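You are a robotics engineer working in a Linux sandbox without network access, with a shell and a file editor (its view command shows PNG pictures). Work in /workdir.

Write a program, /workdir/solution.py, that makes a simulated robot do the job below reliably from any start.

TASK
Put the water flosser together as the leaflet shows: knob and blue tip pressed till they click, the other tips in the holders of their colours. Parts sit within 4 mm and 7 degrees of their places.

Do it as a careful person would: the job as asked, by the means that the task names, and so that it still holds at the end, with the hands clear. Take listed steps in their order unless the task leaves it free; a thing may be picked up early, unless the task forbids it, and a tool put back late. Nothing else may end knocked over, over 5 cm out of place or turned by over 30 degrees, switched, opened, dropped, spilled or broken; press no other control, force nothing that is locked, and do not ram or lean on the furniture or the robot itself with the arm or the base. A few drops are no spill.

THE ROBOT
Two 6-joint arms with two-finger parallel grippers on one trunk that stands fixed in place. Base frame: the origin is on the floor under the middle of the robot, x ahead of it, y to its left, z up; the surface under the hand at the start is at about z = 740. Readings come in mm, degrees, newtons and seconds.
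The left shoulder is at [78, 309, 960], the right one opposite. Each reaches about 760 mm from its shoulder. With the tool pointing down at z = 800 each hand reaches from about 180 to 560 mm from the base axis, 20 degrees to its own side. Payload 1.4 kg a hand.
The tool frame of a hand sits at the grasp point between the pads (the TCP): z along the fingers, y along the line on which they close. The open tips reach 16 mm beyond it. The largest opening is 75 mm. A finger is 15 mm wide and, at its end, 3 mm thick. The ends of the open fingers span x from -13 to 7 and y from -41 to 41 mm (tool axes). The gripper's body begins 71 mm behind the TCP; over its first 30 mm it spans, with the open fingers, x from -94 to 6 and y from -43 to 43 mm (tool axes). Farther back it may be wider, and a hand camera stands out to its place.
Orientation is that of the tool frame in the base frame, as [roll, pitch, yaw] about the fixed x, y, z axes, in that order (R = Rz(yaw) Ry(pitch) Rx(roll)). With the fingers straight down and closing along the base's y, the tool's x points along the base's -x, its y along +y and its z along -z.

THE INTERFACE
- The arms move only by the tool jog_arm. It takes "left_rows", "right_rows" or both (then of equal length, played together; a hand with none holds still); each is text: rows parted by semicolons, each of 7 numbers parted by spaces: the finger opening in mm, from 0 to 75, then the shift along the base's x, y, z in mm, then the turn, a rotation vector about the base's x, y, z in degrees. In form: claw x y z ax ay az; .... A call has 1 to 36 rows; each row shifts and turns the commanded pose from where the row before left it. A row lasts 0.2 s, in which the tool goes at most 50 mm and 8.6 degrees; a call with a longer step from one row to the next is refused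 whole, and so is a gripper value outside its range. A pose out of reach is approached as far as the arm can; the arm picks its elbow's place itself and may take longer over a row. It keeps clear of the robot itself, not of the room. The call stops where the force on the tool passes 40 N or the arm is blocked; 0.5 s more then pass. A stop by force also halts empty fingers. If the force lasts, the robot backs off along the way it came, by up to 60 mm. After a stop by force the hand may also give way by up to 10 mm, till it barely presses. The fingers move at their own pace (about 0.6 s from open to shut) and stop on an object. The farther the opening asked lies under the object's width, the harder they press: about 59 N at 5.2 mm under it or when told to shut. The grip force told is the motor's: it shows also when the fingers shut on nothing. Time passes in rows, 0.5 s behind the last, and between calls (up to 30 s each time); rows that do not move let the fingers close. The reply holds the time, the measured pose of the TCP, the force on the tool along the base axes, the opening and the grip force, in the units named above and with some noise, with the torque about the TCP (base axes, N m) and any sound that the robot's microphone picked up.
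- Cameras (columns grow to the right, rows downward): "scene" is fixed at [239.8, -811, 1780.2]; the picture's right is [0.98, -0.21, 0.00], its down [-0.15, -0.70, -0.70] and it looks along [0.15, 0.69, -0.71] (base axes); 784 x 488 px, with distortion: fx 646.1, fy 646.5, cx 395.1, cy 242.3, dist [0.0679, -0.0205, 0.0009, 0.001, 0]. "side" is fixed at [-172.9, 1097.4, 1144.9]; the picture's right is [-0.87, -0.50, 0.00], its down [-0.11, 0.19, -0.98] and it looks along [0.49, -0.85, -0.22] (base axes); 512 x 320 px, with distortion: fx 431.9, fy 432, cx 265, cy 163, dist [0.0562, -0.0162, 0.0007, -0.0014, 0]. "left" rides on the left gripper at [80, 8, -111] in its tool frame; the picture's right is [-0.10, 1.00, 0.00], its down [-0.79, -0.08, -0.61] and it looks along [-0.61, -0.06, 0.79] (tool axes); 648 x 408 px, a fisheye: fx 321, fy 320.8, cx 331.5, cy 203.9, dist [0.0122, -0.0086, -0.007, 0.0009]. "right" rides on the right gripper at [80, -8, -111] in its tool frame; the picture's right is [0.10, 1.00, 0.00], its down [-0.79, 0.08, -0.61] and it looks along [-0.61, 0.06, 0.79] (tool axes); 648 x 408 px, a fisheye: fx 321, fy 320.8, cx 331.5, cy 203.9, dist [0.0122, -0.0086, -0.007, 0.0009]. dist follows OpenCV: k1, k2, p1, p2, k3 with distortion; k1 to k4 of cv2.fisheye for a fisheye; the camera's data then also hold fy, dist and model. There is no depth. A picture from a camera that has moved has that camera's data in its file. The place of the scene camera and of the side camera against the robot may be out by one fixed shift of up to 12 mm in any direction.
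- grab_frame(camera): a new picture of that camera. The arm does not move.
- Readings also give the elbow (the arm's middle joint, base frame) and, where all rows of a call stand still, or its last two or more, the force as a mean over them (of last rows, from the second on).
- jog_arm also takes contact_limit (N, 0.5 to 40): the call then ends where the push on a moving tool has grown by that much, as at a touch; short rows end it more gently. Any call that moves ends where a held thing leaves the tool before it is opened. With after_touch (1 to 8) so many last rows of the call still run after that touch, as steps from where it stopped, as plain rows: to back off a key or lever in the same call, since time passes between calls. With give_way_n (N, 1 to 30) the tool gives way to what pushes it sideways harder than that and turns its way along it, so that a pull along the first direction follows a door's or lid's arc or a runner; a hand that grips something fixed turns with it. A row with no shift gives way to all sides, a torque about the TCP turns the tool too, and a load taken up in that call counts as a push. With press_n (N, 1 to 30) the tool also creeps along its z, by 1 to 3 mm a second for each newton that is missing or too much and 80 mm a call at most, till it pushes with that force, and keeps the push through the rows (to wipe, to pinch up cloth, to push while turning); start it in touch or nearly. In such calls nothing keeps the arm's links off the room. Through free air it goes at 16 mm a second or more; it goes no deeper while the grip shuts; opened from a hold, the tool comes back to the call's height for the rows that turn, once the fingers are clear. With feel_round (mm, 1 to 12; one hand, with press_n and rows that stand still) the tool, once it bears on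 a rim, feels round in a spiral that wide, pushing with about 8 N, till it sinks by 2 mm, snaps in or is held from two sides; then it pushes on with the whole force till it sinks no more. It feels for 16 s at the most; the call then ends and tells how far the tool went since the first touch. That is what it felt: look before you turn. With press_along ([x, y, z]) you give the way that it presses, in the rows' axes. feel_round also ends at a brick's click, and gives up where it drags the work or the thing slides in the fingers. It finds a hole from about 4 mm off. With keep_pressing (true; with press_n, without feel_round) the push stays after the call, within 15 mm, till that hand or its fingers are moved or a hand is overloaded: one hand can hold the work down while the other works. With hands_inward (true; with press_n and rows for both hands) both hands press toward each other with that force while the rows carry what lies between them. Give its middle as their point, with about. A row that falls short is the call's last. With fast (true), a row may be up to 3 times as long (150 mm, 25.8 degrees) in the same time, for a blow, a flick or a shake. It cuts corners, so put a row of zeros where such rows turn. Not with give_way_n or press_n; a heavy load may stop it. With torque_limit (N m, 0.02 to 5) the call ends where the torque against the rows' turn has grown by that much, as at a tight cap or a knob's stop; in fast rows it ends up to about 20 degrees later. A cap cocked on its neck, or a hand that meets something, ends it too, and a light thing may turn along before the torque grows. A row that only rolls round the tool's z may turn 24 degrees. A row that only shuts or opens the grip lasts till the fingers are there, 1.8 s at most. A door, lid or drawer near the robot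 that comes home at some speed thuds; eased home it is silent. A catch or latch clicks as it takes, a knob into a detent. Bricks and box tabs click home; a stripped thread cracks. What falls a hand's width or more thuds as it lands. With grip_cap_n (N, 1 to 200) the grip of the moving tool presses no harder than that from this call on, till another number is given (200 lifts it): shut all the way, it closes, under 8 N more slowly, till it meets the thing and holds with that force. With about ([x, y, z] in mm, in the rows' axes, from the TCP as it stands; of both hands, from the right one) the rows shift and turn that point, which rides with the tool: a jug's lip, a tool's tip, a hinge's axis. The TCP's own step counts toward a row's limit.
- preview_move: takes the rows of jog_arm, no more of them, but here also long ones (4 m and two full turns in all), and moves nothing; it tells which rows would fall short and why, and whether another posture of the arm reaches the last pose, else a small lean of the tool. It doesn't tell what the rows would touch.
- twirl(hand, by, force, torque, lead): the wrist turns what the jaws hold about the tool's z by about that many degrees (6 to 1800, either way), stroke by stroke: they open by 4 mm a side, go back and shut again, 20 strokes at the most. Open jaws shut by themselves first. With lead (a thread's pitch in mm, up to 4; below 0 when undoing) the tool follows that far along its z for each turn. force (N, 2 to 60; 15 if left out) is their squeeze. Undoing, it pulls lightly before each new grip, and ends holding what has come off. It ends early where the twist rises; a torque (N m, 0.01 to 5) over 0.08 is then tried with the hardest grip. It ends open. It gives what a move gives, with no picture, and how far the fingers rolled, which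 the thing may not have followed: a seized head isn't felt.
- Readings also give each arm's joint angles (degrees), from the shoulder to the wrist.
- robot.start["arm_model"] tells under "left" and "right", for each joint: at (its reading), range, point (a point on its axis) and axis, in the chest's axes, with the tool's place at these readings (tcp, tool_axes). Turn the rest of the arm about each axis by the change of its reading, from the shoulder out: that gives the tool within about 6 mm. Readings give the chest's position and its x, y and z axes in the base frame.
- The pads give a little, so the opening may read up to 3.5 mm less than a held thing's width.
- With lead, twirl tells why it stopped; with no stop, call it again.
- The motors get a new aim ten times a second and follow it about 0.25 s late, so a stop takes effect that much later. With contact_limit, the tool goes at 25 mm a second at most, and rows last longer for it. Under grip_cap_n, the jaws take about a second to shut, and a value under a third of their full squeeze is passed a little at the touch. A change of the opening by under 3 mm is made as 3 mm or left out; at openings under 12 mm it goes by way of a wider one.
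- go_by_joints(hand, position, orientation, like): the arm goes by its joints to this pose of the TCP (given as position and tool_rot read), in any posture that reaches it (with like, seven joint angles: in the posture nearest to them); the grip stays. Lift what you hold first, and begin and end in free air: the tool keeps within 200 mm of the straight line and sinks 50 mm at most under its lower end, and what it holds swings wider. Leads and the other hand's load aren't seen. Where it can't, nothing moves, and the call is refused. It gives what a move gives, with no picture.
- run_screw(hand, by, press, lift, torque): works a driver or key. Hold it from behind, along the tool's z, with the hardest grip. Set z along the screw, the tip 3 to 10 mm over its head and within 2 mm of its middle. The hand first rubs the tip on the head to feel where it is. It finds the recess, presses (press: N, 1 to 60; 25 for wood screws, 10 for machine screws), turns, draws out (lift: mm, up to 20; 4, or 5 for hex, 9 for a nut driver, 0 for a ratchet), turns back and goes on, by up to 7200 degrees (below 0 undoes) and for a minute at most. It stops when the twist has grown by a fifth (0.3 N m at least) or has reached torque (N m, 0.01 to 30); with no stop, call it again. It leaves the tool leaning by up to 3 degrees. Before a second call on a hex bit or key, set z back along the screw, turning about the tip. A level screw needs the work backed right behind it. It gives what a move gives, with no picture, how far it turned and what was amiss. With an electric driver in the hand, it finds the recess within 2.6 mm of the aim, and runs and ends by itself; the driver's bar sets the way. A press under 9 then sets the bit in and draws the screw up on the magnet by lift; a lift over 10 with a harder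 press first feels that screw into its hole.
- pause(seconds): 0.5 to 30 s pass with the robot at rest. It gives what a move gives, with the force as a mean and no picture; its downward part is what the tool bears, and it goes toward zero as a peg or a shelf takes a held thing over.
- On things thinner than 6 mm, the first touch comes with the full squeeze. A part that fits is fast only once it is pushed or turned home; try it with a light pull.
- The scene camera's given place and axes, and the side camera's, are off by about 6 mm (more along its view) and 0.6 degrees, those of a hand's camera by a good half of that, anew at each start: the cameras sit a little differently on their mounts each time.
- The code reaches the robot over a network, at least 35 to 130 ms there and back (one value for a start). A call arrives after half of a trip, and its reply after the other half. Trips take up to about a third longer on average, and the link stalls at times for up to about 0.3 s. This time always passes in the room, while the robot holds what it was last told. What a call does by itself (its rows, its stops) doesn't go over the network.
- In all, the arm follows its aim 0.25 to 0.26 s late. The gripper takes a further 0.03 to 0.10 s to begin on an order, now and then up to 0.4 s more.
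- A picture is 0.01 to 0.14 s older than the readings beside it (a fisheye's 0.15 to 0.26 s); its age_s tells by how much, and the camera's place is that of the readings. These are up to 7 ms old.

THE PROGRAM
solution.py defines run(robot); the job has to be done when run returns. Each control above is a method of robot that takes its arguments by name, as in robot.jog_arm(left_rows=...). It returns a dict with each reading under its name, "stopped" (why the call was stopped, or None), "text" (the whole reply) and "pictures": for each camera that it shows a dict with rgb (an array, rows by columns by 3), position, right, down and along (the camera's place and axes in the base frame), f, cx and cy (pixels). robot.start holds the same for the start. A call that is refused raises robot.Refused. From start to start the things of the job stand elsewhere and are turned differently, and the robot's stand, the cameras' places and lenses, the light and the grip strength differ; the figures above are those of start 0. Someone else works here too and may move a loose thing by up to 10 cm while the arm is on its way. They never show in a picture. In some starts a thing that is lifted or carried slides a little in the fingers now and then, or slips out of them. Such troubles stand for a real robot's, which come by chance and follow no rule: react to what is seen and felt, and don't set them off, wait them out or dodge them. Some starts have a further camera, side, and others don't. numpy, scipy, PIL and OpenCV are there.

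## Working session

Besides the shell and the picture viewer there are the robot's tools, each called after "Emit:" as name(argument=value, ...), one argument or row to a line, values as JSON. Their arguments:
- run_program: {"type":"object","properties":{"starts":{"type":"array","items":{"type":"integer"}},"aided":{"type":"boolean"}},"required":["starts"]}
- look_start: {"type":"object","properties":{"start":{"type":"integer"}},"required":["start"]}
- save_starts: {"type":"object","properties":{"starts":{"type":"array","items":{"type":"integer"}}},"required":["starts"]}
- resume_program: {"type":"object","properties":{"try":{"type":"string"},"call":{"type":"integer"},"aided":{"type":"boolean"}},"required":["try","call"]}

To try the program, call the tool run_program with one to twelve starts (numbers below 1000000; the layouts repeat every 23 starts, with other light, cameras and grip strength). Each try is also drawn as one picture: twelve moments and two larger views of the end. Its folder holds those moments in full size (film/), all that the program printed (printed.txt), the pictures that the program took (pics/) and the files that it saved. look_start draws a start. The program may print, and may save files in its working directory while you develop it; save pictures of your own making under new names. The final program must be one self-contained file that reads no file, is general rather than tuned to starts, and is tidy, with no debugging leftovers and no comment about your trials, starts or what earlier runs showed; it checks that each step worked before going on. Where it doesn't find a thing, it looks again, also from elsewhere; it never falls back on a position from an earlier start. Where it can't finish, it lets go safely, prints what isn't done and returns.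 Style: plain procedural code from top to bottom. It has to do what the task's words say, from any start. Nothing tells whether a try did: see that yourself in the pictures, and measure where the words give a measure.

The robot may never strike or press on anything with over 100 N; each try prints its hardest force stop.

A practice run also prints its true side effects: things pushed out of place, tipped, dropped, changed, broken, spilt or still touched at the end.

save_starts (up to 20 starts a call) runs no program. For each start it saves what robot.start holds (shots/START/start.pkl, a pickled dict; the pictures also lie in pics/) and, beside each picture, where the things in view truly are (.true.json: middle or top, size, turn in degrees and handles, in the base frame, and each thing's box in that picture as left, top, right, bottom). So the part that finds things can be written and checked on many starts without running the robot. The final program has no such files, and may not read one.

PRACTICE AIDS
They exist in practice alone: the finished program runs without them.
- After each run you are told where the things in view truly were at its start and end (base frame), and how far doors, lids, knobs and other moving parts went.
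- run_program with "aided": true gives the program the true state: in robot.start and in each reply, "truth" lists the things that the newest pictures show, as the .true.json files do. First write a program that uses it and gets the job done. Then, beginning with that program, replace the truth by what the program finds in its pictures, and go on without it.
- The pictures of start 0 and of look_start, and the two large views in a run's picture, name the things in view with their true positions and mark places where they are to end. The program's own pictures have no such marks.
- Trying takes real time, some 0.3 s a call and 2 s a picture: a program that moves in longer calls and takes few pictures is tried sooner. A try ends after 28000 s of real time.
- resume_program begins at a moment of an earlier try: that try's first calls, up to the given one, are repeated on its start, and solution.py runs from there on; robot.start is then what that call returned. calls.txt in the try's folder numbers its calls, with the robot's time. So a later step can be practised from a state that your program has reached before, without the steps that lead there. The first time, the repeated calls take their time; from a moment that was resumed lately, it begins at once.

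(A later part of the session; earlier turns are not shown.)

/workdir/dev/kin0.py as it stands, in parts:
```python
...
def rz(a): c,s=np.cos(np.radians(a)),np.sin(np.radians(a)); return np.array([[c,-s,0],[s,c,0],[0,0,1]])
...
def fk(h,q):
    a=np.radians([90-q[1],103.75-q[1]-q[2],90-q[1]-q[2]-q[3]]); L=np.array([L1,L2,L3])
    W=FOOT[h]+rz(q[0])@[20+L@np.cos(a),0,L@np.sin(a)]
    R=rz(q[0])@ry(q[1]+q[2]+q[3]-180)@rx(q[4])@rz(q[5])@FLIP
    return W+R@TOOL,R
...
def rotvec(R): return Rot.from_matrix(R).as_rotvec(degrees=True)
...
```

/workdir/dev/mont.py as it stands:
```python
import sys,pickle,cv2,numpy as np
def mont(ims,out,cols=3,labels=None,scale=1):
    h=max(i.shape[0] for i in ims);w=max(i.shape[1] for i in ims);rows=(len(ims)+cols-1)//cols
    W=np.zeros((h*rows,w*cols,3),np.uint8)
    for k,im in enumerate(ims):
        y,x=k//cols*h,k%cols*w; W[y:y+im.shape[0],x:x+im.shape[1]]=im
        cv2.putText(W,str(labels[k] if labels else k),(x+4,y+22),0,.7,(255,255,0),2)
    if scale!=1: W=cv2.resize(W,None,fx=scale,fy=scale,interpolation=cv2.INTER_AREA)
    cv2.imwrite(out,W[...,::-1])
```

Emit:
run_program(
  starts=[0],
  aided=true,
)

```text
start 0: the program ran to its end; ended at 41 s after 41 calls; force stops 0; side effects: none; picture: runs/007_start0/film.png
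truly, at the start (base frame, mm): flosser base middle [337.0, 338.0, 774.0], turned 83.0 degrees; flosser tank middle [441.0, 100.0, 792.0], turned 16.0 degrees; flosser tank lid middle [470.0, -248.0, 752.0], turned -35.0 degrees; flosser wand middle [641.0, 210.0, 799.0], turned 132.0 degrees; pink flosser tip middle [465.0, 267.0, 792.0], turned -121.0 degrees; yellow flosser tip middle [535.0, 383.0, 792.0], turned -121.0 degrees; green flosser tip middle [489.0, 306.0, 792.0], turned -121.0 degrees; pressure knob middle [570.0, 151.0, 748.0], turned 141.0 degrees; blue flosser tip middle [512.0, 344.0, 792.0], turned -121.0 degrees; tip block middle [502.0, 324.0, 750.0], turned -121.0 degrees
truly, at the end (base frame, mm): flosser base middle [328.0, 469.0, 774.0], turned 128.0 degrees; flosser tank middle [441.0, 100.0, 792.0], turned 16.0 degrees; flosser tank lid middle [470.0, -248.0, 752.0], turned -35.0 degrees; flosser wand middle [641.0, 210.0, 799.0], turned 132.0 degrees; pink flosser tip middle [465.0, 267.0, 792.0], turned -121.0 degrees; yellow flosser tip middle [535.0, 383.0, 792.0], turned -121.0 degrees; green flosser tip middle [489.0, 306.0, 792.0], turned -121.0 degrees; pressure knob middle [570.0, 151.0, 748.0], turned 141.0 degrees; blue flosser tip middle [512.0, 344.0, 792.0], turned -121.0 degrees; tip block middle [502.0, 324.0, 750.0], turned -121.0 degrees
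': [190.0, 125.0, 68.0], 'yaw': 125.0, 'tilt': 0, 'foot_top_z': [740.0, 808.0]}
lift p [328.5, 411.7, 825.7] dq [ 0.7 -3.1 -2.5  2.   1.3  0.3] F [0.4, -0.1, -11.1] [-0.33, -0.18, -0.1] 39.2 51.9
{'name': 'flosser base', 'centre': [317.0, 459.0, 792.0], 'size': [190.0, 125.0, 68.0], 'yaw': 127.0, 'tilt': 5, 'foot_top_z': [752.0, 832.0]}
down p [339.0, 420.3, 805.8] dq [ 0.6  0.9  0.4 -1.5  0.1  0.1] F [-0.6, -1.6, 1.3] [0.29, 0.02, -0.01] 39.2 51.7
press p [425.8, -398.9, 778.7] dq [-0.5  0.9  0.8 -0.7  0.3 -0.5] F [0.6, 0.6, 1.1] [0.03, 0.07, 0.06] 0.0 44.7
press p [426.4, -399.2, 775.3] dq [-0.5  1.4  0.7 -0.8  0.3 -0.5] F [0.2, -0.5, 2.2] [-0.02, 0.03, 0.08] 0.0 44.8
press p [426.6, -399.4, 768.5] dq [-0.5  1.2  0.8 -0.9  0.3 -0.5] F [0.6, -0.5, 2.7] [-0.04, 0.05, 0.02] 0.0 45.6
press p [427.1, -399.7, 762.5] dq [-0.5  1.1  0.9 -0.8  0.3 -0.5] F [0.7, 0.8, 2.5] [-0.01, 0.03, 0.04] 0.0 45.5
press p [426.6, -399.5, 756.8] dq [-0.4  1.3  0.8 -0.9  0.3 -0.5] F [0.2, -0.5, 2.0] [0.01, 0.08, 0.03] 0.0 45.4
press p [427.4, -399.9, 755.6] dq [-0.4  1.9  0.9 -1.5  0.3 -0.5] F [-1.1, 1.7, 5.7] [0.04, 0.1, 0.05] 0.0 45.3
press p [427.4, -399.9, 755.4] dq [-0.4  2.7  1.  -2.4  0.3 -0.5] F [-2.0, 1.3, 9.1] [-0.02, 0.04, 0.06] 0.0 45.6
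press p [427.3, -399.9, 755.1] dq [-0.4  3.5  1.  -3.2  0.3 -0.5] F [-2.7, 1.2, 11.9] [-0.03, 0.09, 0.07] 0.0 45.7
press p [427.2, -399.9, 754.7] dq [-0.4  4.3  1.1 -4.1  0.3 -0.5] F [-3.9, 2.4, 15.3] [0.0, 0.07, 0.05] 0.0 45.3
press p [562.0, -406.8, 779.7] dq [ 0.4  0.9  0.9 -1.3  0.6 -0.6] F [0.6, -1.9, 1.8] [-0.03, 0.04, -0.01] 0.0 45.5
press p [565.1, -407.2, 780.4] dq [ 0.4  1.6  1.  -1.3  0.6 -0.6] F [0.0, -0.4, 2.2] [-0.03, 0.05, 0.03] 0.0 44.9
press p [564.5, -407.1, 773.0] dq [ 0.4  1.4  1.1 -1.6  0.6 -0.6] F [0.5, -0.7, 2.2] [-0.05, 0.11, 0.05] 0.0 45.1
press p [565.4, -407.1, 767.1] dq [ 0.4  1.4  1.2 -1.5  0.6 -0.6] F [-0.3, 0.1, 2.4] [-0.04, 0.06, -0.03] 0.0 45.4
press p [565.6, -407.1, 761.7] dq [ 0.4  1.4  1.2 -1.6  0.6 -0.6] F [1.2, -1.1, 2.3] [-0.06, 0.04, 0.03] 0.0 46.3
press p [565.2, -406.9, 753.8] dq [ 0.4  1.2  1.3 -1.6  0.6 -0.6] F [0.3, -1.1, 2.4] [-0.05, 0.09, 0.0] 0.0 45.7
press p [566.8, -407.4, 751.7] dq [ 0.4  1.7  1.2 -1.6  0.6 -0.6] F [-0.9, -1.0, 4.0] [0.01, 0.08, 0.01] 0.0 45.3
press p [566.8, -407.3, 751.4] dq [ 0.4  2.6  1.1 -2.4  0.6 -0.6] F [-2.8, -0.4, 7.4] [0.0, 0.04, 0.04] 0.0 44.9
press p [567.0, -407.4, 751.2] dq [ 0.4  3.4  1.1 -3.2  0.6 -0.6] F [-5.7, -0.1, 10.4] [0.04, 0.09, 0.05] 0.0 45.9
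```

```bash
cd /workdir/dev; cat ../runs/007_start0/printed.txt | head -9 | cut -c1-170; python3 - <<'E'
from kin0 import *
from scipy.optimize import least_squares
np.set_printoptions(precision=2)
A=[(c,j,F,T) for c,m,j,F,T in pickle.load(open('../runs/006_start0/fr.pkl','rb'))]; B=pickle.load(open('../runs/007_start0/fr.pkl','rb'))
def jac(h,q):
    p,R=fk(h,q);J=[]
    for i in range(6):
        d=np.zeros(6);d[i]=.01;p2,R2=fk(h,q+d);J.append(np.r_[(p2-p)/1000/np.radians(.01),rotvec(R2@R.T)/.01])
    return np.array(J).T
for nm,D in (('A',A),('B',B),('AB',A+B)):
  Js=[jac('right',j) for c,j,F,T in D]
  def res(x):
    o=[]
    for (c,j,F,T),J in zip(D,Js):
        tau=-x[:6]*np.radians(c-j); w=np.array([1,1,1,x[6],x[6],x[6]])
        M=np.vstack([J.T*w[:,None],np.diag([x[8]]*3+[x[7]]*3)]); s=np.linalg.lstsq(M,np.r_[tau*w,np.zeros(6)],rcond=None)[0]
        o.append(np.r_[(s[:3]-F)/.6,(s[3:]-T)/.03])
    return np.r_[np.concatenate(o),(x[:6]-[80,80,80,20,10,10])/30]
  f=least_squares(res,[80,80,80,20,10,10,1,1,.01]); print(nm,f.x,f.fun[:-6].reshape(-1,6).std(0))
E
```

```text
 p [311.0, 298.9, 808.0] dq [-0.3  1.1  1.  -2.  -2.8  0.8] F [0.5, 4.7, 1.2] [0.0, -0.01, 0.03] 75.0 0.1
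grip p [323.5, 301.6, 806.9] dq [-1.1  0.9  0.8  1.3 -2.7  0.8] F [1.4, 6.3, 4.6] [-0.26, 0.0, 0.01] 39.8 55.7
{'name': 'flosser base', 'centre': [353.0, 353.0, 774.0], 'size': [190.0, 125.0, 68.0], 'yaw': 84.0, 'tilt': 0, 'foot_top_z': [740.0, 808.0]}
drag p [328.9, 324.8, 805.0] dq [ 1.6  1.6 -0.5  1.9  1.6  2.1] F [-2.7, -5.3, 3.8] [0.62, -0.09, -0.28] 39.6 54.2
{'name': 'flosser base', 'centre': [352.0, 375.0, 774.0], 'size': [190.0, 125.0, 68.0], 'yaw': 93.0, 'tilt': 0, 'foot_top_z': [740.0, 808.0]}
drag p [341.4, 371.3, 804.5] dq [ 1.5  1.1 -0.3  2.2  1.7  1.9] F [-1.8, -4.9, 1.8] [0.66, 0.04, -0.37] 39.6 54.3
{'name': 'flosser base', 'centre': [349.0, 424.0, 774.0], 'size': [190.0, 125.0, 68.0], 'yaw': 109.0, 'tilt': 0, 'foot_top_z': [740.0, 808.0]}
drag p [350.1, 418.4, 804.4] dq [ 1.4  1.3 -0.5  2.   1.2  1.8] F [-0.8, -4.7, 1.5] [0.48, 0.13, -0.3] 39.6 53.8
{'name': 'flosser base', 'centre': [342.0, 469.0, 774.0], 'size': [190.0, 125.0, 68.0], 'yaw': 125.0, 'tilt': 0, 'foot_top_z': [740.0, 808.0]}
A [ 24.85  34.19 226.61  58.2   58.32  54.81  -0.78   2.62   0.2 ] [3.34 0.94 1.23 0.68 1.15 0.75]
B [52.18 56.14 55.09 28.07 23.23 30.87  0.55  1.52 -0.  ] [0.95 1.14 1.54 1.05 0.97 0.77]
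AB [ 12.89  46.72 201.66  62.86  75.24  87.37   1.05   4.5   -0.1 ] [3.71 1.17 2.1  0.82 1.21 0.79]
```

```bash
cd /workdir/dev; python3 - <<'E'
from mont import *
np.set_printoptions(precision=2,suppress=True)
L=pickle.load(open('../runs/006_start0/log.pkl','rb'))
ims=[x['pictures'][c]['rgb'][::-1,::-1] for c,_,x,_ in L]
def at(i,x,y): return ims[i][y-1:y+2,x-1:x+2].reshape(-1,3).mean(0)
tb=at(1,100,250)
for n,a in dict(table=(1,100,250),table2=(1,550,300),white=(1,320,330),ring=(1,177,320),cup=(1,400,366),cupin=(1,405,310),green=(1,316,255),yel=(1,372,257),pink=(1,425,258),blue=(1,297,132),wood=(1,320,165),woodside=(1,300,182),tank=(1,555,160),tankb=(1,530,205),fing=(1,190,150),shaft=(14,80,352),knobtop=(22,330,243),knobside=(22,330,265),knobdark=(23,327,230),floor=(1,30,380),leaf=(1,470,40)).items():
    c=at(*a);l=np.log((c+8)/(tb+8));print(n,c.round(),np.array([l[0]-l[1],l[2]-l[1],l.mean()]))
def lc(im):
    f=cv2.GaussianBlur(im.astype(np.float32),(0,0),1);l=np.log(f+8);u=l[...,0]-l[...,1];v=l[...,2]-l[...,1]
    u-=np.median(u);v-=np.median(v)
    return np.clip(np.dstack([128+u*500,128-(u+v)*250,128+v*500]),0,255).astype(np.uint8)
S=[pickle.load(open(f'../shots/{s}/start.pkl','rb'))['pictures'] for s in (4,15,18)]
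mont([lc(ims[2]),lc(ims[25]),lc(ims[23])]+[lc(s['scene']['rgb']) for s in S]+[lc(s['right']['rgb']) for s in S],'/tmp/a.png',scale=.75)
E
```

```text
table [142. 140. 141.] [0. 0. 0.]
table2 [115. 116. 116.] [-0.02 -0.01 -0.19]
white [236. 230. 225.] [ 0.01 -0.03  0.47]
ring [ 78. 102. 103.] [-0.26 -0.   -0.38]
cup [187. 211. 210.] [-0.13 -0.01  0.35]
cupin [81. 95. 95.] [-0.16  0.   -0.42]
green [53. 98. 45.] [-0.56 -0.69 -0.75]
yel [162. 128.  41.] [ 0.21 -1.04 -0.36]
pink [145.  77.  92.] [ 0.57  0.15 -0.31]
blue [ 20.  51. 103.] [-0.75  0.63 -0.96]
wood [180. 135.  82.] [ 0.26 -0.47 -0.1 ]
woodside [100.  99. 100.] [-0.01  0.   -0.32]
tank [109. 128. 137.] [-0.16  0.06 -0.12]
tankb [106. 120. 124.] [-0.12  0.03 -0.18]
fing [29. 26. 23.] [ 0.08 -0.09 -1.49]
shaft [165. 160. 155.] [ 0.01 -0.04  0.12]
knobtop [112. 142. 143.] [-0.24  0.01 -0.06]
knobside [66. 93. 98.] [-0.33  0.04 -0.47]
knobdark [11. 19. 20.] [-0.37  0.05 -1.82]
floor [152. 152. 152.] [-0.01 -0.    0.07]
leaf [223. 216. 204.] [ 0.02 -0.06  0.4 ]
```

View /tmp/a.png

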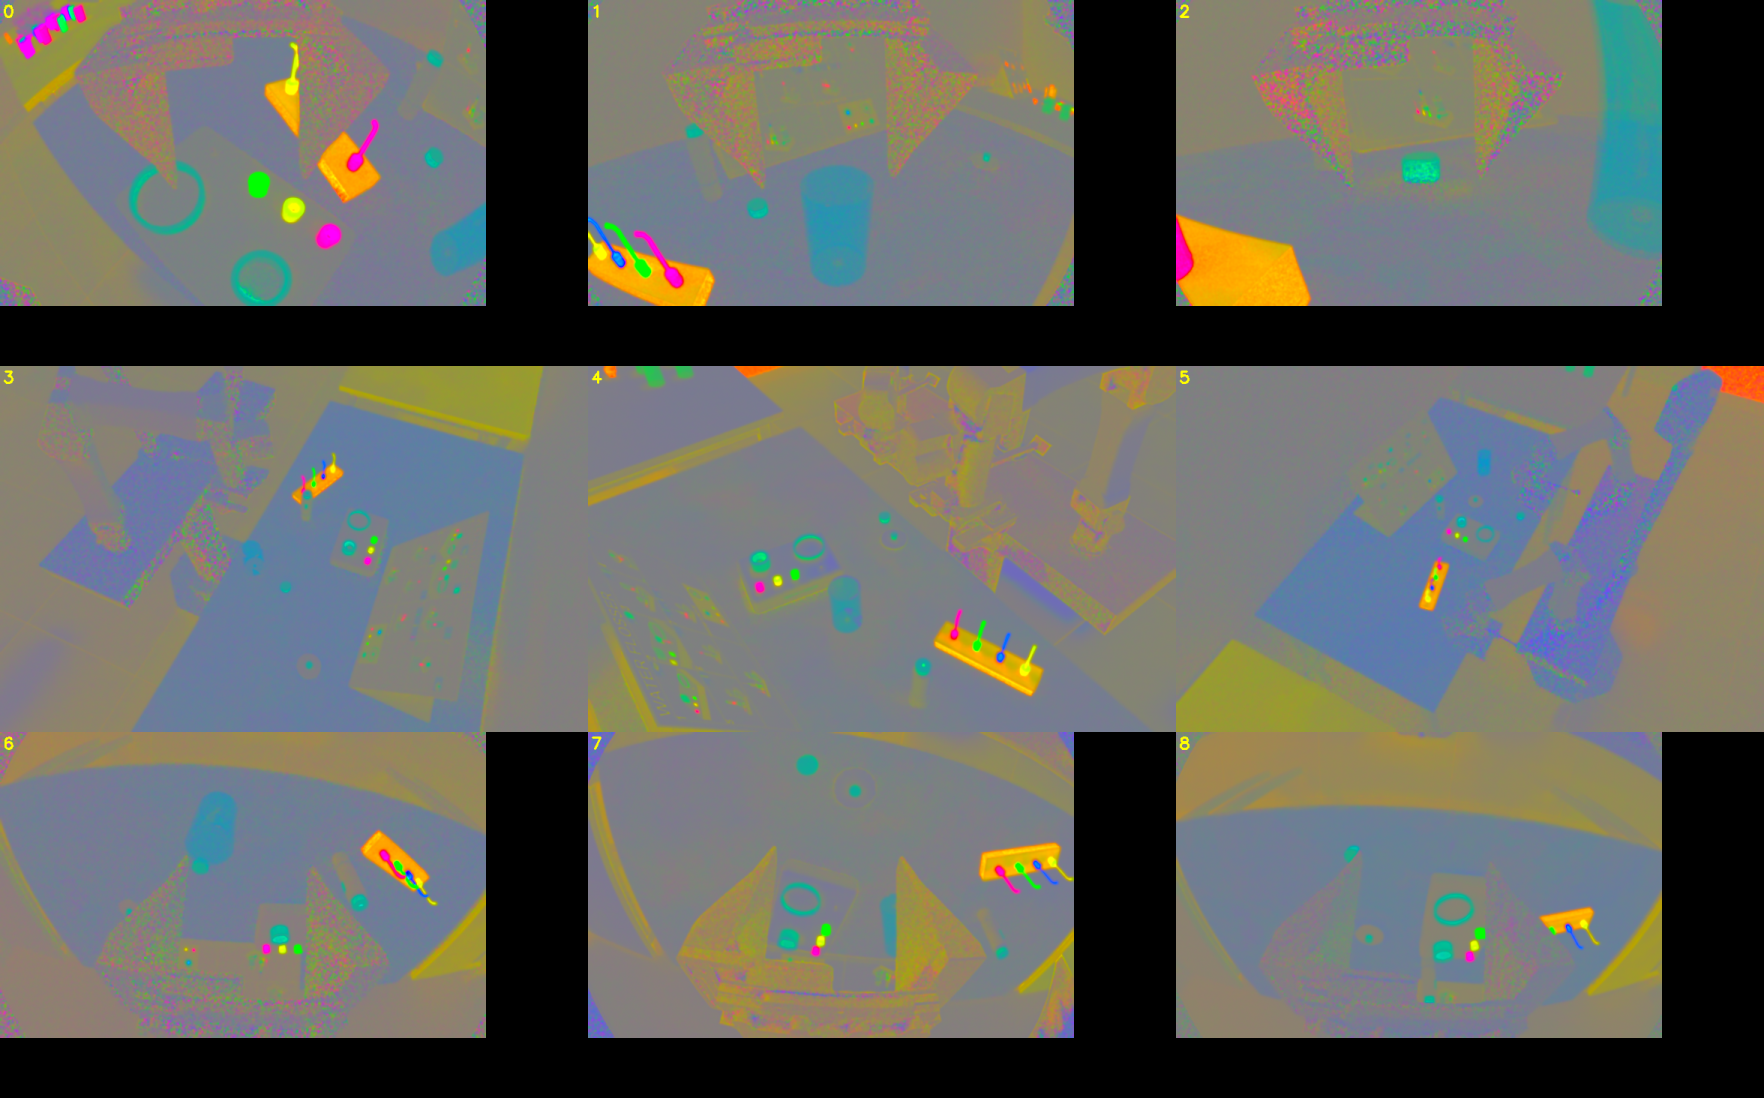

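```bash
cd /workdir/dev; cat > vis0.py <<'E'
import cv2, numpy as np
from kin0 import *
from scipy.ndimage import map_coordinates
def frame(p=(0,0,0),R=np.eye(3)):
    T=np.eye(4);T[:3,:3]=R;T[:3,3]=p;return T
def inv(T): return frame(-T[:3,:3].T@T[:3,3],T[:3,:3].T)
def apply(T,P): return P@T[:3,:3].T+T[:3,3]
def nudge(d): return frame(d[:3],Rot.from_rotvec(d[3:],degrees=True).as_matrix())
def camframe(pic):
    R=np.array([pic['right'],pic['down'],pic['along']]).T;u,_,v=np.linalg.svd(R);return frame(pic['position'],u@v)
def project(pic,P):
    x,y,z=P[...,0],P[...,1],P[...,2];k=pic['dist']
    if pic['model']=='fisheye':
        r=np.hypot(x,y)+1e-9;t=np.minimum(np.arctan2(r,z),1.5);s=t*t
        g=t*(1+s*(k[0]+s*(k[1]+s*(k[2]+s*k[3]))))/r;a,b=x*g,y*g
    else:
        z=np.maximum(z,1);x,y=x/z,y/z;s=np.minimum(x*x+y*y,1.5);g=1+s*(k[0]+s*(k[1]+s*k[4]))
        a=x*g+2*k[2]*x*y+k[3]*(s+2*x*x);b=y*g+2*k[3]*x*y+k[2]*(s+2*y*y)
    return np.stack([pic['cx']+pic['f']*a,pic['cy']+pic['fy']*b],-1)
def ramp(x,a,b): return np.clip((x-a)/(b-a),0,1)
def sample(im,px):
    sh=px.shape[:-1];f=px.reshape(-1,2).astype(np.float32);n=len(f);f=np.pad(f,((0,-n%1024),(0,0))).reshape(-1,1024,2)
    o=cv2.remap(im,f,None,cv2.INTER_LINEAR,borderValue=0)
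    return o.reshape(-1,*im.shape[2:])[:n].reshape(*sh,*im.shape[2:])
def colours(pic,C):
    rgb=pic['rgb'].astype(np.float32);lg=np.log(cv2.GaussianBlur(rgb,(0,0),.7)+10)
    f=np.dstack([lg[...,0]-lg[...,1],lg[...,2]-lg[...,1],lg.mean(2)])
    g=np.mgrid[300:760:12,-450:500:12,740:741].reshape(3,-1).T;px=project(pic,apply(inv(C),g))
    s=sample(f,px);s=s[s[:,2]>4.0]
    ref=np.median(s,0);s=s[np.abs(s[:,2]-ref[2])<.3];ref=np.median(s,0)
    u,v,l=np.moveaxis(f-ref,2,0)
    grey=ramp(np.abs(u-.04),.14,.08)*ramp(np.abs(v+.05),.2,.12)
    return dict(rgb=cv2.GaussianBlur(rgb,(0,0),.6),
      teal=ramp(-u,.04,.10)*ramp(v-.55*u,-.03,.03)*ramp(v+.3*u,.2,.1),
      green=ramp(-u,.08,.2)*ramp(-v,.15,.3), yellow=ramp(-v,.4,.6)*ramp(u+.4*v,.03,-.05),
      pink=ramp(u,.15,.3)*ramp(v+.2*u,-.1,0), blue=ramp(v,.2,.35)*ramp(-u,.15,.3),
      wood=ramp(u,.1,.18)*ramp(-v,.2,.32)*ramp(u+.4*v,-.05,.03), white=grey*ramp(l,.05,.3), dark=ramp(l,-.7,-1.0),
      steel=ramp(l,.4,.1))
def round_edges(s,eye,step):
    x,y,z0,z1,r,ri=s[:6];c=np.array([x,y,0]);d=np.hypot(eye[0]-x,eye[1]-y);az=np.arctan2(eye[1]-y,eye[0]-x);out=[]
    def arc(rad,z,near,sign,tag):
        half=np.arccos(min(1,rad/d)); half=half if near else np.pi-half
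        n=int(2*half*rad/step)+2;a=az+(0 if near else np.pi)+half*np.linspace(-1,1,2*n+1)[1::2]
        e=np.c_[np.cos(a),np.sin(a),0*a];t=np.c_[-e[:,1],e[:,0],0*a];P=c+rad*e+[0,0,z]
        out.append((P,t,sign*e+[0,0,1 if z==z1 else -1 if sign>0 else 0],np.full(n,tag),e))
    arc(r,z1,eye[2]<z1,1,1);arc(r,z0,eye[2]>z0,1,0)
    if ri: arc(ri,z1,True,-1,3);arc(ri,z0,False,-1,2)
    if d>r:
        n=int((z1-z0)/step*d/np.linalg.norm(eye-c-[0,0,z1]))+1;z=np.linspace(z0,z1,2*n+1)[1::2]
        for sg in (-1,1):
            a=az+sg*np.arccos(r/d);e=np.array([np.cos(a),np.sin(a),0])
            out.append((c+r*e+np.outer(z,[0,0,1]),np.tile([0,0,1.],(n,1)),np.tile(e,(n,1)),np.full(n,4),np.tile(e,(n,1))))
    return [np.concatenate(k) for k in zip(*out)]
def box_edges(half,rad,eye,step):
    out=[];h=np.array(half)-rad;mid=np.array([0,0,half[2]])
    for i in range(3):
        j,k=(i+1)%3,(i+2)%3;t=np.eye(3)[i]
        for a in (-1,1):
            for b in (-1,1):
                c=mid.astype(float);c[j]+=a*h[j];c[k]+=b*h[k];w=eye-c;w[i]=0;d=np.linalg.norm(w);w/=d
                for sg in (-1,1):
                    e=w*rad/d+sg*np.cross(t,w)*np.sqrt(max(0,1-(rad/d)**2))
                    if e[j]*a>0 and e[k]*b>0:
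                        n=int(2*h[i]/step)+1;s=np.linspace(-1,1,2*n+1)[1::2]*max(h[i]-6,1)
                        out.append((c+rad*e+np.outer(s,t),np.tile(t,(n,1)),np.tile(e,(n,1)),np.full(n,5),np.tile(e,(n,1))))
    return [np.concatenate(k) for k in zip(*out)]
def hidden_by(s,eye,P):
    D=P-eye;dz=np.where(np.abs(D[:,2])<1e-9,1e-9,D[:,2]);end=1-.7/np.linalg.norm(D,axis=1)
    if s[0]=='box':
        h=np.array(s[1])-s[2]*.4-.3;D=np.where(np.abs(D)<1e-9,1e-9,D);o=eye-[0,0,s[1][2]];a,b=(-h-o)/D,(h-o)/D
        return np.maximum(np.minimum(a,b).max(1),0)<np.minimum(np.maximum(a,b).min(1),end)
    x,y,z0,z1,r,ri=s[:6];a,b=(z0+.1-eye[2])/dz,(z1-.1-eye[2])/dz;t0,t1=np.maximum(np.minimum(a,b),0),np.minimum(np.maximum(a,b),end)
    o=eye[:2]-[x,y];d=D[:,:2];rad=lambda t:np.linalg.norm(o+t[:,None]*d,axis=1)
    tm=np.clip(-(d@o)/((d*d).sum(1)+1e-9),t0,t1)
    return (t0<t1)&(rad(tm)<r-.2)&(np.maximum(rad(t0),rad(t1))>ri+(.2 if ri else -1))
def seek(maps,cls,px,nrm,reach):
    K=int(reach*2)+7;s=np.arange(-K,K+1)/2;pts=px[:,None]+s[None,:,None]*nrm[:,None]
    a=sample(maps[cls],pts);m=len(s);st=(a[:,1:m-11]+a[:,3:m-9]-a[:,9:m-3]-a[:,11:m-1])/2
    st=st*np.exp(-.5*(s[6:m-6]/reach)**2*.7);i=st.argmax(1);rows=np.arange(len(px));q=st[rows,i];i=i+6
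    c=sample(maps['rgb'],pts);w=c[rows,i-4]-c[rows,i+4];g=np.einsum('nsc,nc->ns',c[:,:-2]-c[:,2:],w)
    cand=i[:,None]-1+np.arange(-3,4);k=g[rows[:,None],cand].argmax(1);j=cand[rows,k]
    g0,g1,g2=g[rows,j-1],g[rows,j],g[rows,j+1];off=s[j+1]+.25*(g0-g2)/np.minimum(g0-2*g1+g2,-1e-6)
    dark=sample(maps['dark'],px[:,None]+(off[:,None]+np.array([2.,3.5]))[...,None]*nrm[:,None]).max(1)
    H,W=maps['dark'].shape;ok=(q>.35)&(k>0)&(k<6)&(dark<.5)&(px[:,0]>5)&(px[:,1]>5)&(px[:,0]<W-5)&(px[:,1]<H-5)
    return np.where(ok,off,0),ok
E
cat > cal1.py <<'E'
from vis0 import *
from mont import mont
from scipy.optimize import least_squares
tip=lambda c:[[0,0,14,30,7,0,c],[0,0,30,75,2.5,0,c]]
M={'base':[['box',[95,62.5,20],5,'white'],[52,20,40,52,33,30,'teal'],[-52,22,40,68,20,16,'teal'],[-76,-44,40,56,8.5,0,'pink'],[-44,-44,40,56,8.5,0,'yellow'],[-12,-44,40,56,8.5,0,'green'],[62,-42,40,50,3,0,'steel']],
 'block':[['box',[95,25,10],.01,'wood']],'tank':[[0,0,0,105,29,0,'teal']],'lid':[[0,0,7,11,29,0,'white'],[0,0,11,25,7.5,0,'teal']],
 'wand':[[0,0,0,105,15,0,'white'],[0,0,107,119,11,0,'teal']],'knob':[[0,0,0,15.5,13,0,'teal']],
 'pink':tip('pink'),'green':tip('green'),'blue':tip('blue'),'yellow':tip('yellow')}
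def poses(truth):
    P={}
    for t in truth:
        n=t['name'];k={'flosser base':'base','tip block':'block','flosser tank':'tank','flosser tank lid':'lid','flosser wand':'wand','pressure knob':'knob'}.get(n,n.split()[0])
        T=frame([*t['centre'][:2],740],rz(t['yaw']))
        if k in('pink','green','blue','yellow'): T=T@frame([0,2.2,6.3])
        if k in M: P[k]=T
    return P
def edges(pic,maps,C,P,reach,names):
    out=[]
    for n in names:
        if n not in P: continue
        T=P[n];eye=apply(inv(T),C[:3,3]);A=inv(C)@T;step=max(1,np.linalg.norm(eye)/pic['f']*3)
        for si,s in enumerate(M[n]):
            X,t,o,tag,e=box_edges(s[1],s[2],eye,2*step) if s[0]=='box' else round_edges(s,eye,step)
            W=apply(T,X);vis=np.ones(len(X),bool)
            for m in P:
                for s2 in M[m]: vis&=~hidden_by(s2,apply(inv(P[m]),C[:3,3]),apply(inv(P[m]),W))
            if s[0]!='box' and s[4]<2.9: vis&=tag==4
            X,t,o,tag,e=[k[vis] for k in (X,t,o,tag,e)]
            if not len(X): continue
            px=project(pic,apply(A,X));d=project(pic,apply(A,X+.1*t))-px;nr=np.c_[d[:,1],-d[:,0]];nr/=np.linalg.norm(nr,axis=1)[:,None]
            nr*=np.sign(((project(pic,apply(A,X+.1*o))-px)*nr).sum(1))[:,None]
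            off,ok=seek(maps,s[-1],px,nr,reach)
            out.append(dict(n=n,si=si,X=X[ok],tag=tag[ok],e=e[ok],nr=nr[ok],m=(px+off[:,None]*nr)[ok],all=px))
    return out
def fit(pic,maps,C,P,names,reaches=(25,15,10,6,4,3)):
    for reach in reaches:
        E=edges(pic,maps,C,P,reach,names);W=np.concatenate([apply(P[e['n']],e['X']) for e in E]);nr=np.concatenate([e['nr'] for e in E]);m=np.concatenate([e['m'] for e in E])
        f=least_squares(lambda d:np.r_[((project(pic,apply(inv(C@nudge(d)),W))-m)*nr).sum(1),d/[10,10,10,4,4,4]*reach/3],np.zeros(6),loss='cauchy',f_scale=reach/4);C=C@nudge(f.x)
    return C,E,f.fun
def draw(pic,E,s=1):
    im=cv2.resize(pic['rgb'],None,fx=s,fy=s,interpolation=cv2.INTER_CUBIC)
    for e in E:
        for p in e['all']: cv2.circle(im,tuple(np.round((p+.5)*s-.5).astype(int)),0 if s<2 else 1,(255,0,0),-1)
        for p in e['m']: cv2.circle(im,tuple(np.round((p+.5)*s-.5).astype(int)),0 if s<2 else 1,(0,255,0),-1)
    return im[::-1,::-1]
if __name__=='__main__':
    L=pickle.load(open('../runs/006_start0/log.pkl','rb'));ims=[];Cs=[]
    d0=np.eye(4)
    for c,r,x,_ in L[:27]:
        pic=x['pictures'][c];C0=camframe(pic);maps=colours(pic,C0);P=poses(x['truth'])
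        best=None
        C,E,res=fit(pic,maps,C0@d0,P,list(P))
        d=inv(C0)@C;print(len(Cs),len(res),np.median(np.abs(res)).round(2),d[:3,3],rotvec(d[:3,:3]));ims.append(draw(pic,E));Cs.append(C)
        if not len(Cs)>1: d0=d
    pickle.dump(Cs,open('Cs.pkl','wb'))
    mont(ims[:9],'/tmp/a.png')
E
python3 cal1.py
```

```text
0 628 0.47 [-4.1  3.8  5.7] [ 1.5  1.8 -1.9]
1 662 0.62 [-5.1  4.1  6.3] [ 1.4  2.  -1.8]
2 556 0.62 [-7.7  1.5  5.9] [ 1.2  2.4 -1.1]
3 562 0.52 [-6.7 -1.6  5.9] [ 0.7  2.9 -0.6]
4 523 0.63 [-1.6  2.1  6. ] [ 0.9  1.3 -2.4]
5 563 0.66 [1.7 0.2 5.3] [ 0.5  0.  -3.1]
6 733 0.63 [-6.3 -1.4  8.2] [ 1.5  1.8 -1.9]
7 666 0.57 [-4.8 -3.1  9.3] [ 1.2  2.5 -0.8]
8 627 0.53 [-6.6 -2.9  9.9] [ 0.5  1.4 -3. ]
9 737 0.63 [-7.1 -6.   7.7] [ 1.3  2.2 -2.4]
10 543 0.65 [-0.1  6.6  4.5] [ 1.2  1.  -1.9]
11 416 0.38 [-3.5  3.   6.7] [ 2.4  2.2 -1.7]
12 537 0.47 [-5.   0.7  7. ] [ 1.3  1.4 -2.8]
13 629 0.48 [-7.  -3.   9.4] [ 1.3  2.1 -3.6]
14 593 0.67 [-3.2 -6.9  8.1] [ 1.2  2.  -0.6]
15 540 0.41 [-1.9 -4.3  9.4] [-0.2  2.1  0.1]
16 453 0.43 [-5.3  2.7  5.6] [ 1.4  1.4 -2.3]
17 96 0.36 [-1.4 17.8 22.7] [ 9.2  2.5 -1.2]
18 97 0.22 [11.2 10.1 17.3] [ 7.6 -1.9 -1.4]
19 193 0.35 [-2.6 -1.1 11. ] [1.6 2.8 0.2]
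20 150 0.32 [-4.1 -1.   8.8] [ 2.2  2.  -3.3]
21 252 0.41 [0.9 2.2 6.3] [ 2.3  2.1 -1.6]
22 123 0.52 [ 24.6 -12.6   7.2] [-1.6 -4.7 -7.3]
23 153 0.57 [ 4.7 -6.5 10.5] [ 1.2 -0.  -1.7]
24 350 0.43 [1.4 6.  5.3] [ 2.1  2.5 -1.3]
25 499 0.42 [2.1 0.2 6.1] [ 2.4  2.3 -1.1]
26 482 0.46 [ 2.4 -7.7  4.4] [ 1.6  2.  -0.6]
```

View /tmp/a.png

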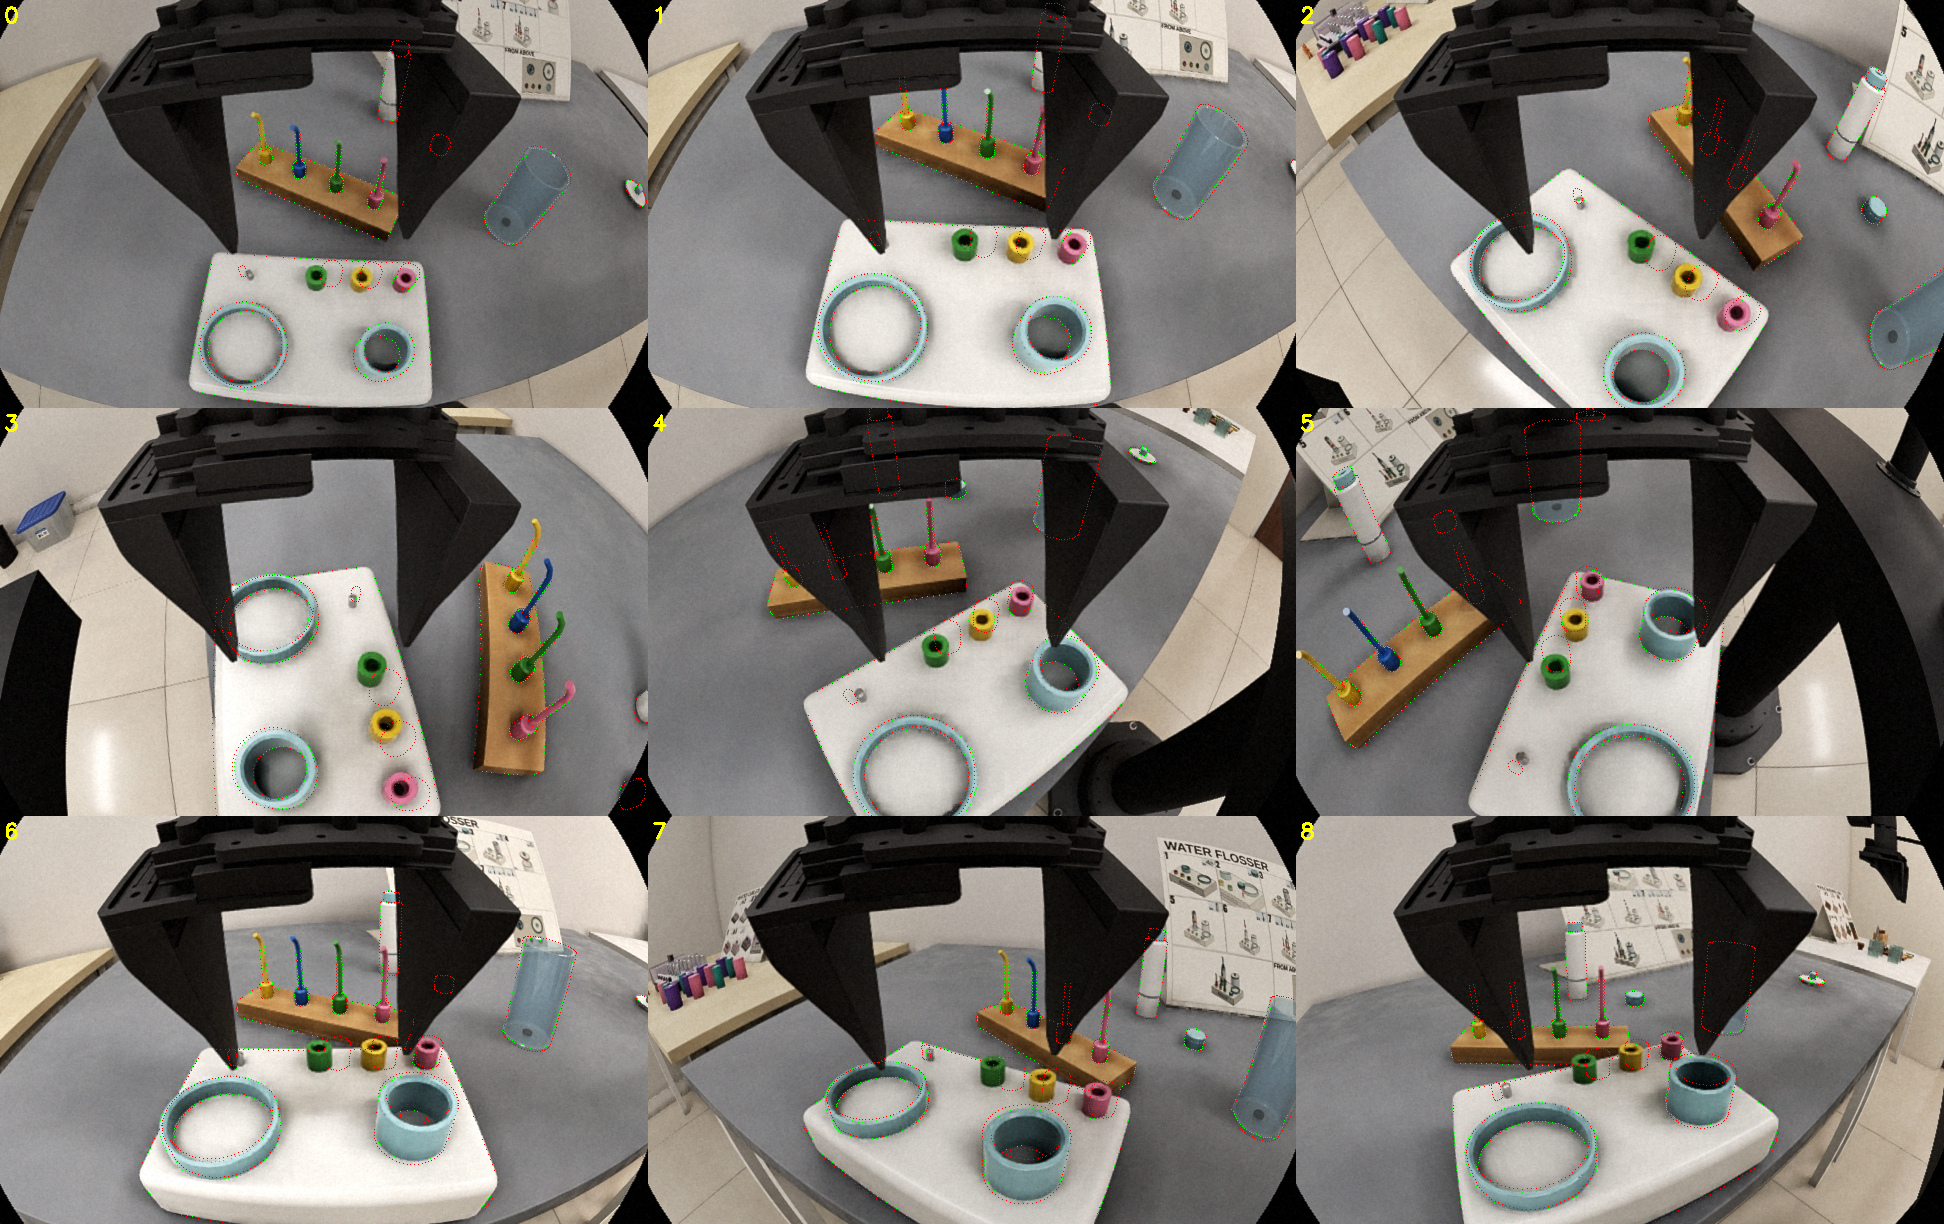

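```bash
cd /workdir/dev; cat > cal2.py <<'E'
from cal1 import *
from scipy.sparse import lil_matrix
np.set_printoptions(precision=2)
for i,x in ((3,-70),(4,-36),(5,-2)): M['base'][i][:2]=[x,-42]
M['base'][6][:2]=[58,-40]
L=pickle.load(open('../runs/006_start0/log.pkl','rb'));Cs=pickle.load(open('Cs.pkl','rb'))
use=[i for i in range(31) if i not in (17,18,22)]
Cs+= [camframe(L[i][2]['pictures']['right']) for i in range(27,31)]
D={i:(L[i][2]['pictures'][L[i][0]],poses(L[i][2]['truth'])) for i in use}
MP={i:colours(D[i][0],Cs[i]) for i in use}
for i in range(27,31): Cs[i]=fit(D[i][0],MP[i],Cs[i],D[i][1],list(D[i][1]))[0]
OFF={}
def key(n,P): return (n,*np.round(P[n][:2,3]))
for reach in (6,4,3,2.5,2.5):
    idx={};rowsJ=[];rr=[]
    def col(k,n):
        if k not in idx: idx[k]=sum(v[1] for v in idx.values()),n
        return idx[k][0]
    recs=[]
    for i in use:
        pic,P0=D[i];P={n:T@OFF.get(key(n,P0),np.eye(4)) for n,T in P0.items()};C=Cs[i]
        for e in edges(pic,MP[i],C,P,reach,list(P)):
            n=e['n'];X=e['X']
            if not len(X): continue
            A=inv(C)@P[n];Pc=apply(A,X);px=project(pic,Pc);res=((px-e['m'])*e['nr']).sum(1)
            g=np.stack([((project(pic,Pc+.01*v)-px)*e['nr']).sum(1)/.01 for v in np.eye(3)],1);gl=g@A[:3,:3]
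            blocks=[(col(('cam',i),6),-np.c_[g,np.cross(Pc,g)*np.pi/180]),(col(('obj',key(n,P0)),6),np.c_[gl,np.cross(X,gl)*np.pi/180])]
            t=e['tag'];rad=(gl*e['e']).sum(1);gn='tip' if n in('pink','green','blue','yellow') else n
            if t[0]!=5: blocks.append((col(('geo',gn,e['si']),6),np.c_[gl[:,0],gl[:,1],gl[:,2]*np.isin(t,(0,2)),gl[:,2]*np.isin(t,(1,3)),rad*np.isin(t,(0,1,4)),rad*np.isin(t,(2,3))]))
            else:
                s=M[n][0];top=X[:,2]>s[1][2];ee=e['e'];v=np.abs(e['e'][:,2])>1e-6
                blocks.append((col(('box',n),4),np.c_[gl[:,0]*np.sign(X[:,0])*(np.abs(X[:,0])>s[1][0]-s[2]-1),gl[:,1]*np.sign(X[:,1])*(np.abs(X[:,1])>s[1][1]-s[2]-1),gl[:,2]*top*v,rad-(gl*np.sign(ee)).sum(1)]))
            recs.append((res,blocks,gn,e['si'],t))
    N=sum(v[1] for v in idx.values());H=np.zeros((N,N));b=np.zeros(N)
    for res,blocks,*_ in recs:
        w=1/(1+(res/(reach/4))**2)/.7**2;J=np.zeros((len(res),N))
        for c,B in blocks: J[:,c:c+B.shape[1]]=B
        H+=J.T@(J*w[:,None]);b-=J.T@(res*w)
    for k,(c,n) in idx.items():
        cur=np.zeros(n)
        if k[0]=='cam': sg=[20,20,20,10,10,10]
        elif k[0]=='obj':
            O=OFF.get(k[1],np.eye(4));cur=np.r_[O[:3,3],rotvec(O[:3,:3])]
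            sg=[.5,.5,.01,1.5,1.5,.01] if k[1][0] in('pink','green','blue','yellow') else [.3,.3,.01,.01,.01,.3]
        elif k[0]=='box': sg=[.01,.01,1 if k[1]=='base' else .01,1 if k[1]=='base' else .001]
        else: sg=[3,3,2,2,2,2] if k[1]=='base' else [.001,.001,2,2,2,2]
        w=1/np.array(sg)**2;H[range(c,c+n),range(c,c+n)]+=w;b[c:c+n]-=w*cur
    x=np.linalg.solve(H,b)
    for k,(c,n) in idx.items():
        d=x[c:c+n]
        if k[0]=='cam': Cs[k[1]]=Cs[k[1]]@nudge(d)
        elif k[0]=='obj': OFF[k[1]]=OFF.get(k[1],np.eye(4))@nudge(d)
        elif k[0]=='box': s=M[k[1]][0];s[1][2]+=d[2]/2;s[2]+=d[3]
        else:
            for n2 in (('pink','green','blue','yellow') if k[1]=='tip' else (k[1],)):
                s=M[n2][k[2]];s[:5]=list(np.array(s[:5])+d[:5]);s[5]+=d[5] if s[5] else 0
    print(reach,np.median(np.abs(np.concatenate([r[0] for r in recs]))))
for n in M:
    for si,s in enumerate(M[n]):
        rs=[r for r in recs if r[2]==n and r[3]==si or (n=='pink' and r[2]=='tip' and r[3]==si)]
        if rs: res=np.concatenate([r[0] for r in rs]);t=np.concatenate([r[4] for r in rs]);print(n,s if s[0]=='box' else np.array(s[:6]),{int(k):(int((t==k).sum()),round(float(np.median(res[t==k])),2),round(float(np.median(np.abs(res[t==k]))),2)) for k in set(t)})
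for k,O in OFF.items(): print(k[0],O[:3,3],rotvec(O[:3,:3]))
pickle.dump((Cs,use,M),open('Cs2.pkl','wb'))
ims=[]
for i in (1,13):
    pic,P0=D[i];P={n:T@OFF.get(key(n,P0),np.eye(4)) for n,T in P0.items()};ims.append(draw(pic,edges(pic,MP[i],Cs[i],P,2.5,list(P)),3)[500:,400:])
mont(ims,'/tmp/a.png',cols=1)
E
python3 cal2.py
```

```text
6 0.5847517624497337
4 0.29173257946967524
3 0.24239476770163593
2.5 0.2359392344951441
2.5 0.23036997020243843
base ['box', [95, 62.5, np.float64(22.03795663128534)], np.float64(7.895645029789943), 'white'] {5: (1034, -0.02, 0.15)}
base [52.13 22.11 44.07 55.72 33.39 29.84] {0: (329, 0.14, 0.26), 1: (621, -0.1, 0.29), 2: (480, -0.1, 0.23), 3: (181, 0.87, 0.91), 4: (64, 0.13, 0.38)}
base [-51.92  22.13  44.31  68.    19.83  15.75] {0: (229, 0.02, 0.2), 1: (326, -0.02, 0.25), 2: (131, -0.01, 0.21), 3: (45, 0.02, 0.38), 4: (118, 0.16, 0.56)}
base [-72.09 -38.1   44.23  59.07   8.28   0.  ] {0: (153, 0.02, 0.15), 1: (174, -0.04, 0.17), 4: (126, 0.04, 0.27)}
base [-35.98 -38.03  44.2   59.16   8.22   0.  ] {0: (135, 0.03, 0.16), 1: (173, -0.01, 0.18), 4: (118, 0.03, 0.27)}
base [  0.02 -37.98  44.4   59.05   8.32   0.  ] {0: (153, 0.03, 0.11), 1: (188, 0.01, 0.16), 4: (144, -0.02, 0.24)}
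base [ 55.07 -38.02  44.42  53.16   2.89   0.  ] {0: (69, 0.1, 0.19), 1: (57, -0.09, 0.16), 4: (74, -0.03, 0.17)}
block ['box', [95, 25, np.float64(9.994231285042058)], np.float64(0.010069157786275163), 'wood'] {5: (1285, 0.0, 0.18)}
tank [  0.     0.     3.09 104.35  27.66   0.  ] {0: (390, -0.08, 0.37), 1: (261, 0.11, 0.45), 4: (798, 0.09, 0.36)}
lid [-0.   -0.    9.38 10.41 28.73  0.  ] {0: (239, -0.04, 0.18), 1: (357, 0.01, 0.16), 4: (28, 0.06, 0.25)}
lid [ 0.    0.   11.42 24.53  7.6   0.  ] {0: (118, 0.08, 0.19), 1: (107, -0.07, 0.27), 4: (94, -0.08, 0.22)}
wand [ -0.     0.     3.45 103.99  15.08   0.  ] {0: (4, 0.11, 0.12), 1: (74, 0.05, 0.68), 4: (543, -0.02, 0.16)}
wand [  0.    -0.   105.43 118.91  11.78   0.  ] {0: (196, 0.02, 0.16), 1: (144, -0.05, 0.64), 4: (123, -0.02, 0.26)}
knob [ 0.    0.    0.3  15.34 13.08  0.  ] {0: (198, 0.03, 0.28), 1: (225, 0.04, 0.3), 4: (112, -0.2, 0.3)}
pink [ 0.   -0.   14.4  30.04  7.13  0.  ] {0: (610, 0.07, 0.21), 1: (532, 0.14, 0.38), 4: (616, -0.19, 0.28)}
pink [-0.    0.   30.   75.    2.23  0.  ] {4: (1841, 0.0, 0.16)}
base [-0.18  0.04  0.  ] [-0.   -0.    0.31]
tank [ 0.25  0.31 -0.  ] [ 0. -0. -0.]
lid [-0.28  0.23 -0.  ] [ 0. -0. -0.]
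wand [-0.14 -0.02  0.  ] [0. 0. 0.]
pink [0.02 0.38 0.  ] [0.44 0.04 0.  ]
yellow [0.13 0.34 0.  ] [ 0.22  0.19 -0.  ]
green [ 0.69 -0.   -0.  ] [0.43 0.1  0.  ]
blue [ 0.07 -0.11 -0.  ] [0.19 0.08 0.  ]
block [ 0.33  0.17 -0.  ] [-0.   -0.   -0.04]
knob [ 0.09  0.09 -0.  ] [-0.  0.  0.]
pink [-0.53  0.31 -0.  ] [ 0.31  0.76 -0.  ]
yellow [-0.13 -0.32 -0.  ] [ 0.43  0.55 -0.  ]
green [-0.22 -0.14 -0.  ] [0.69 0.55 0.  ]
yellow [-0.16  0.09 -0.  ] [ 0.27  0.02 -0.  ]
green [-0.17  0.01  0.  ] [ 0.23 -0.    0.  ]
blue [-0.08 -0.39 -0.  ] [ 0.38  0.28 -0.  ]
block [ 0.2   0.01 -0.  ] [-0.   -0.    0.22]
```

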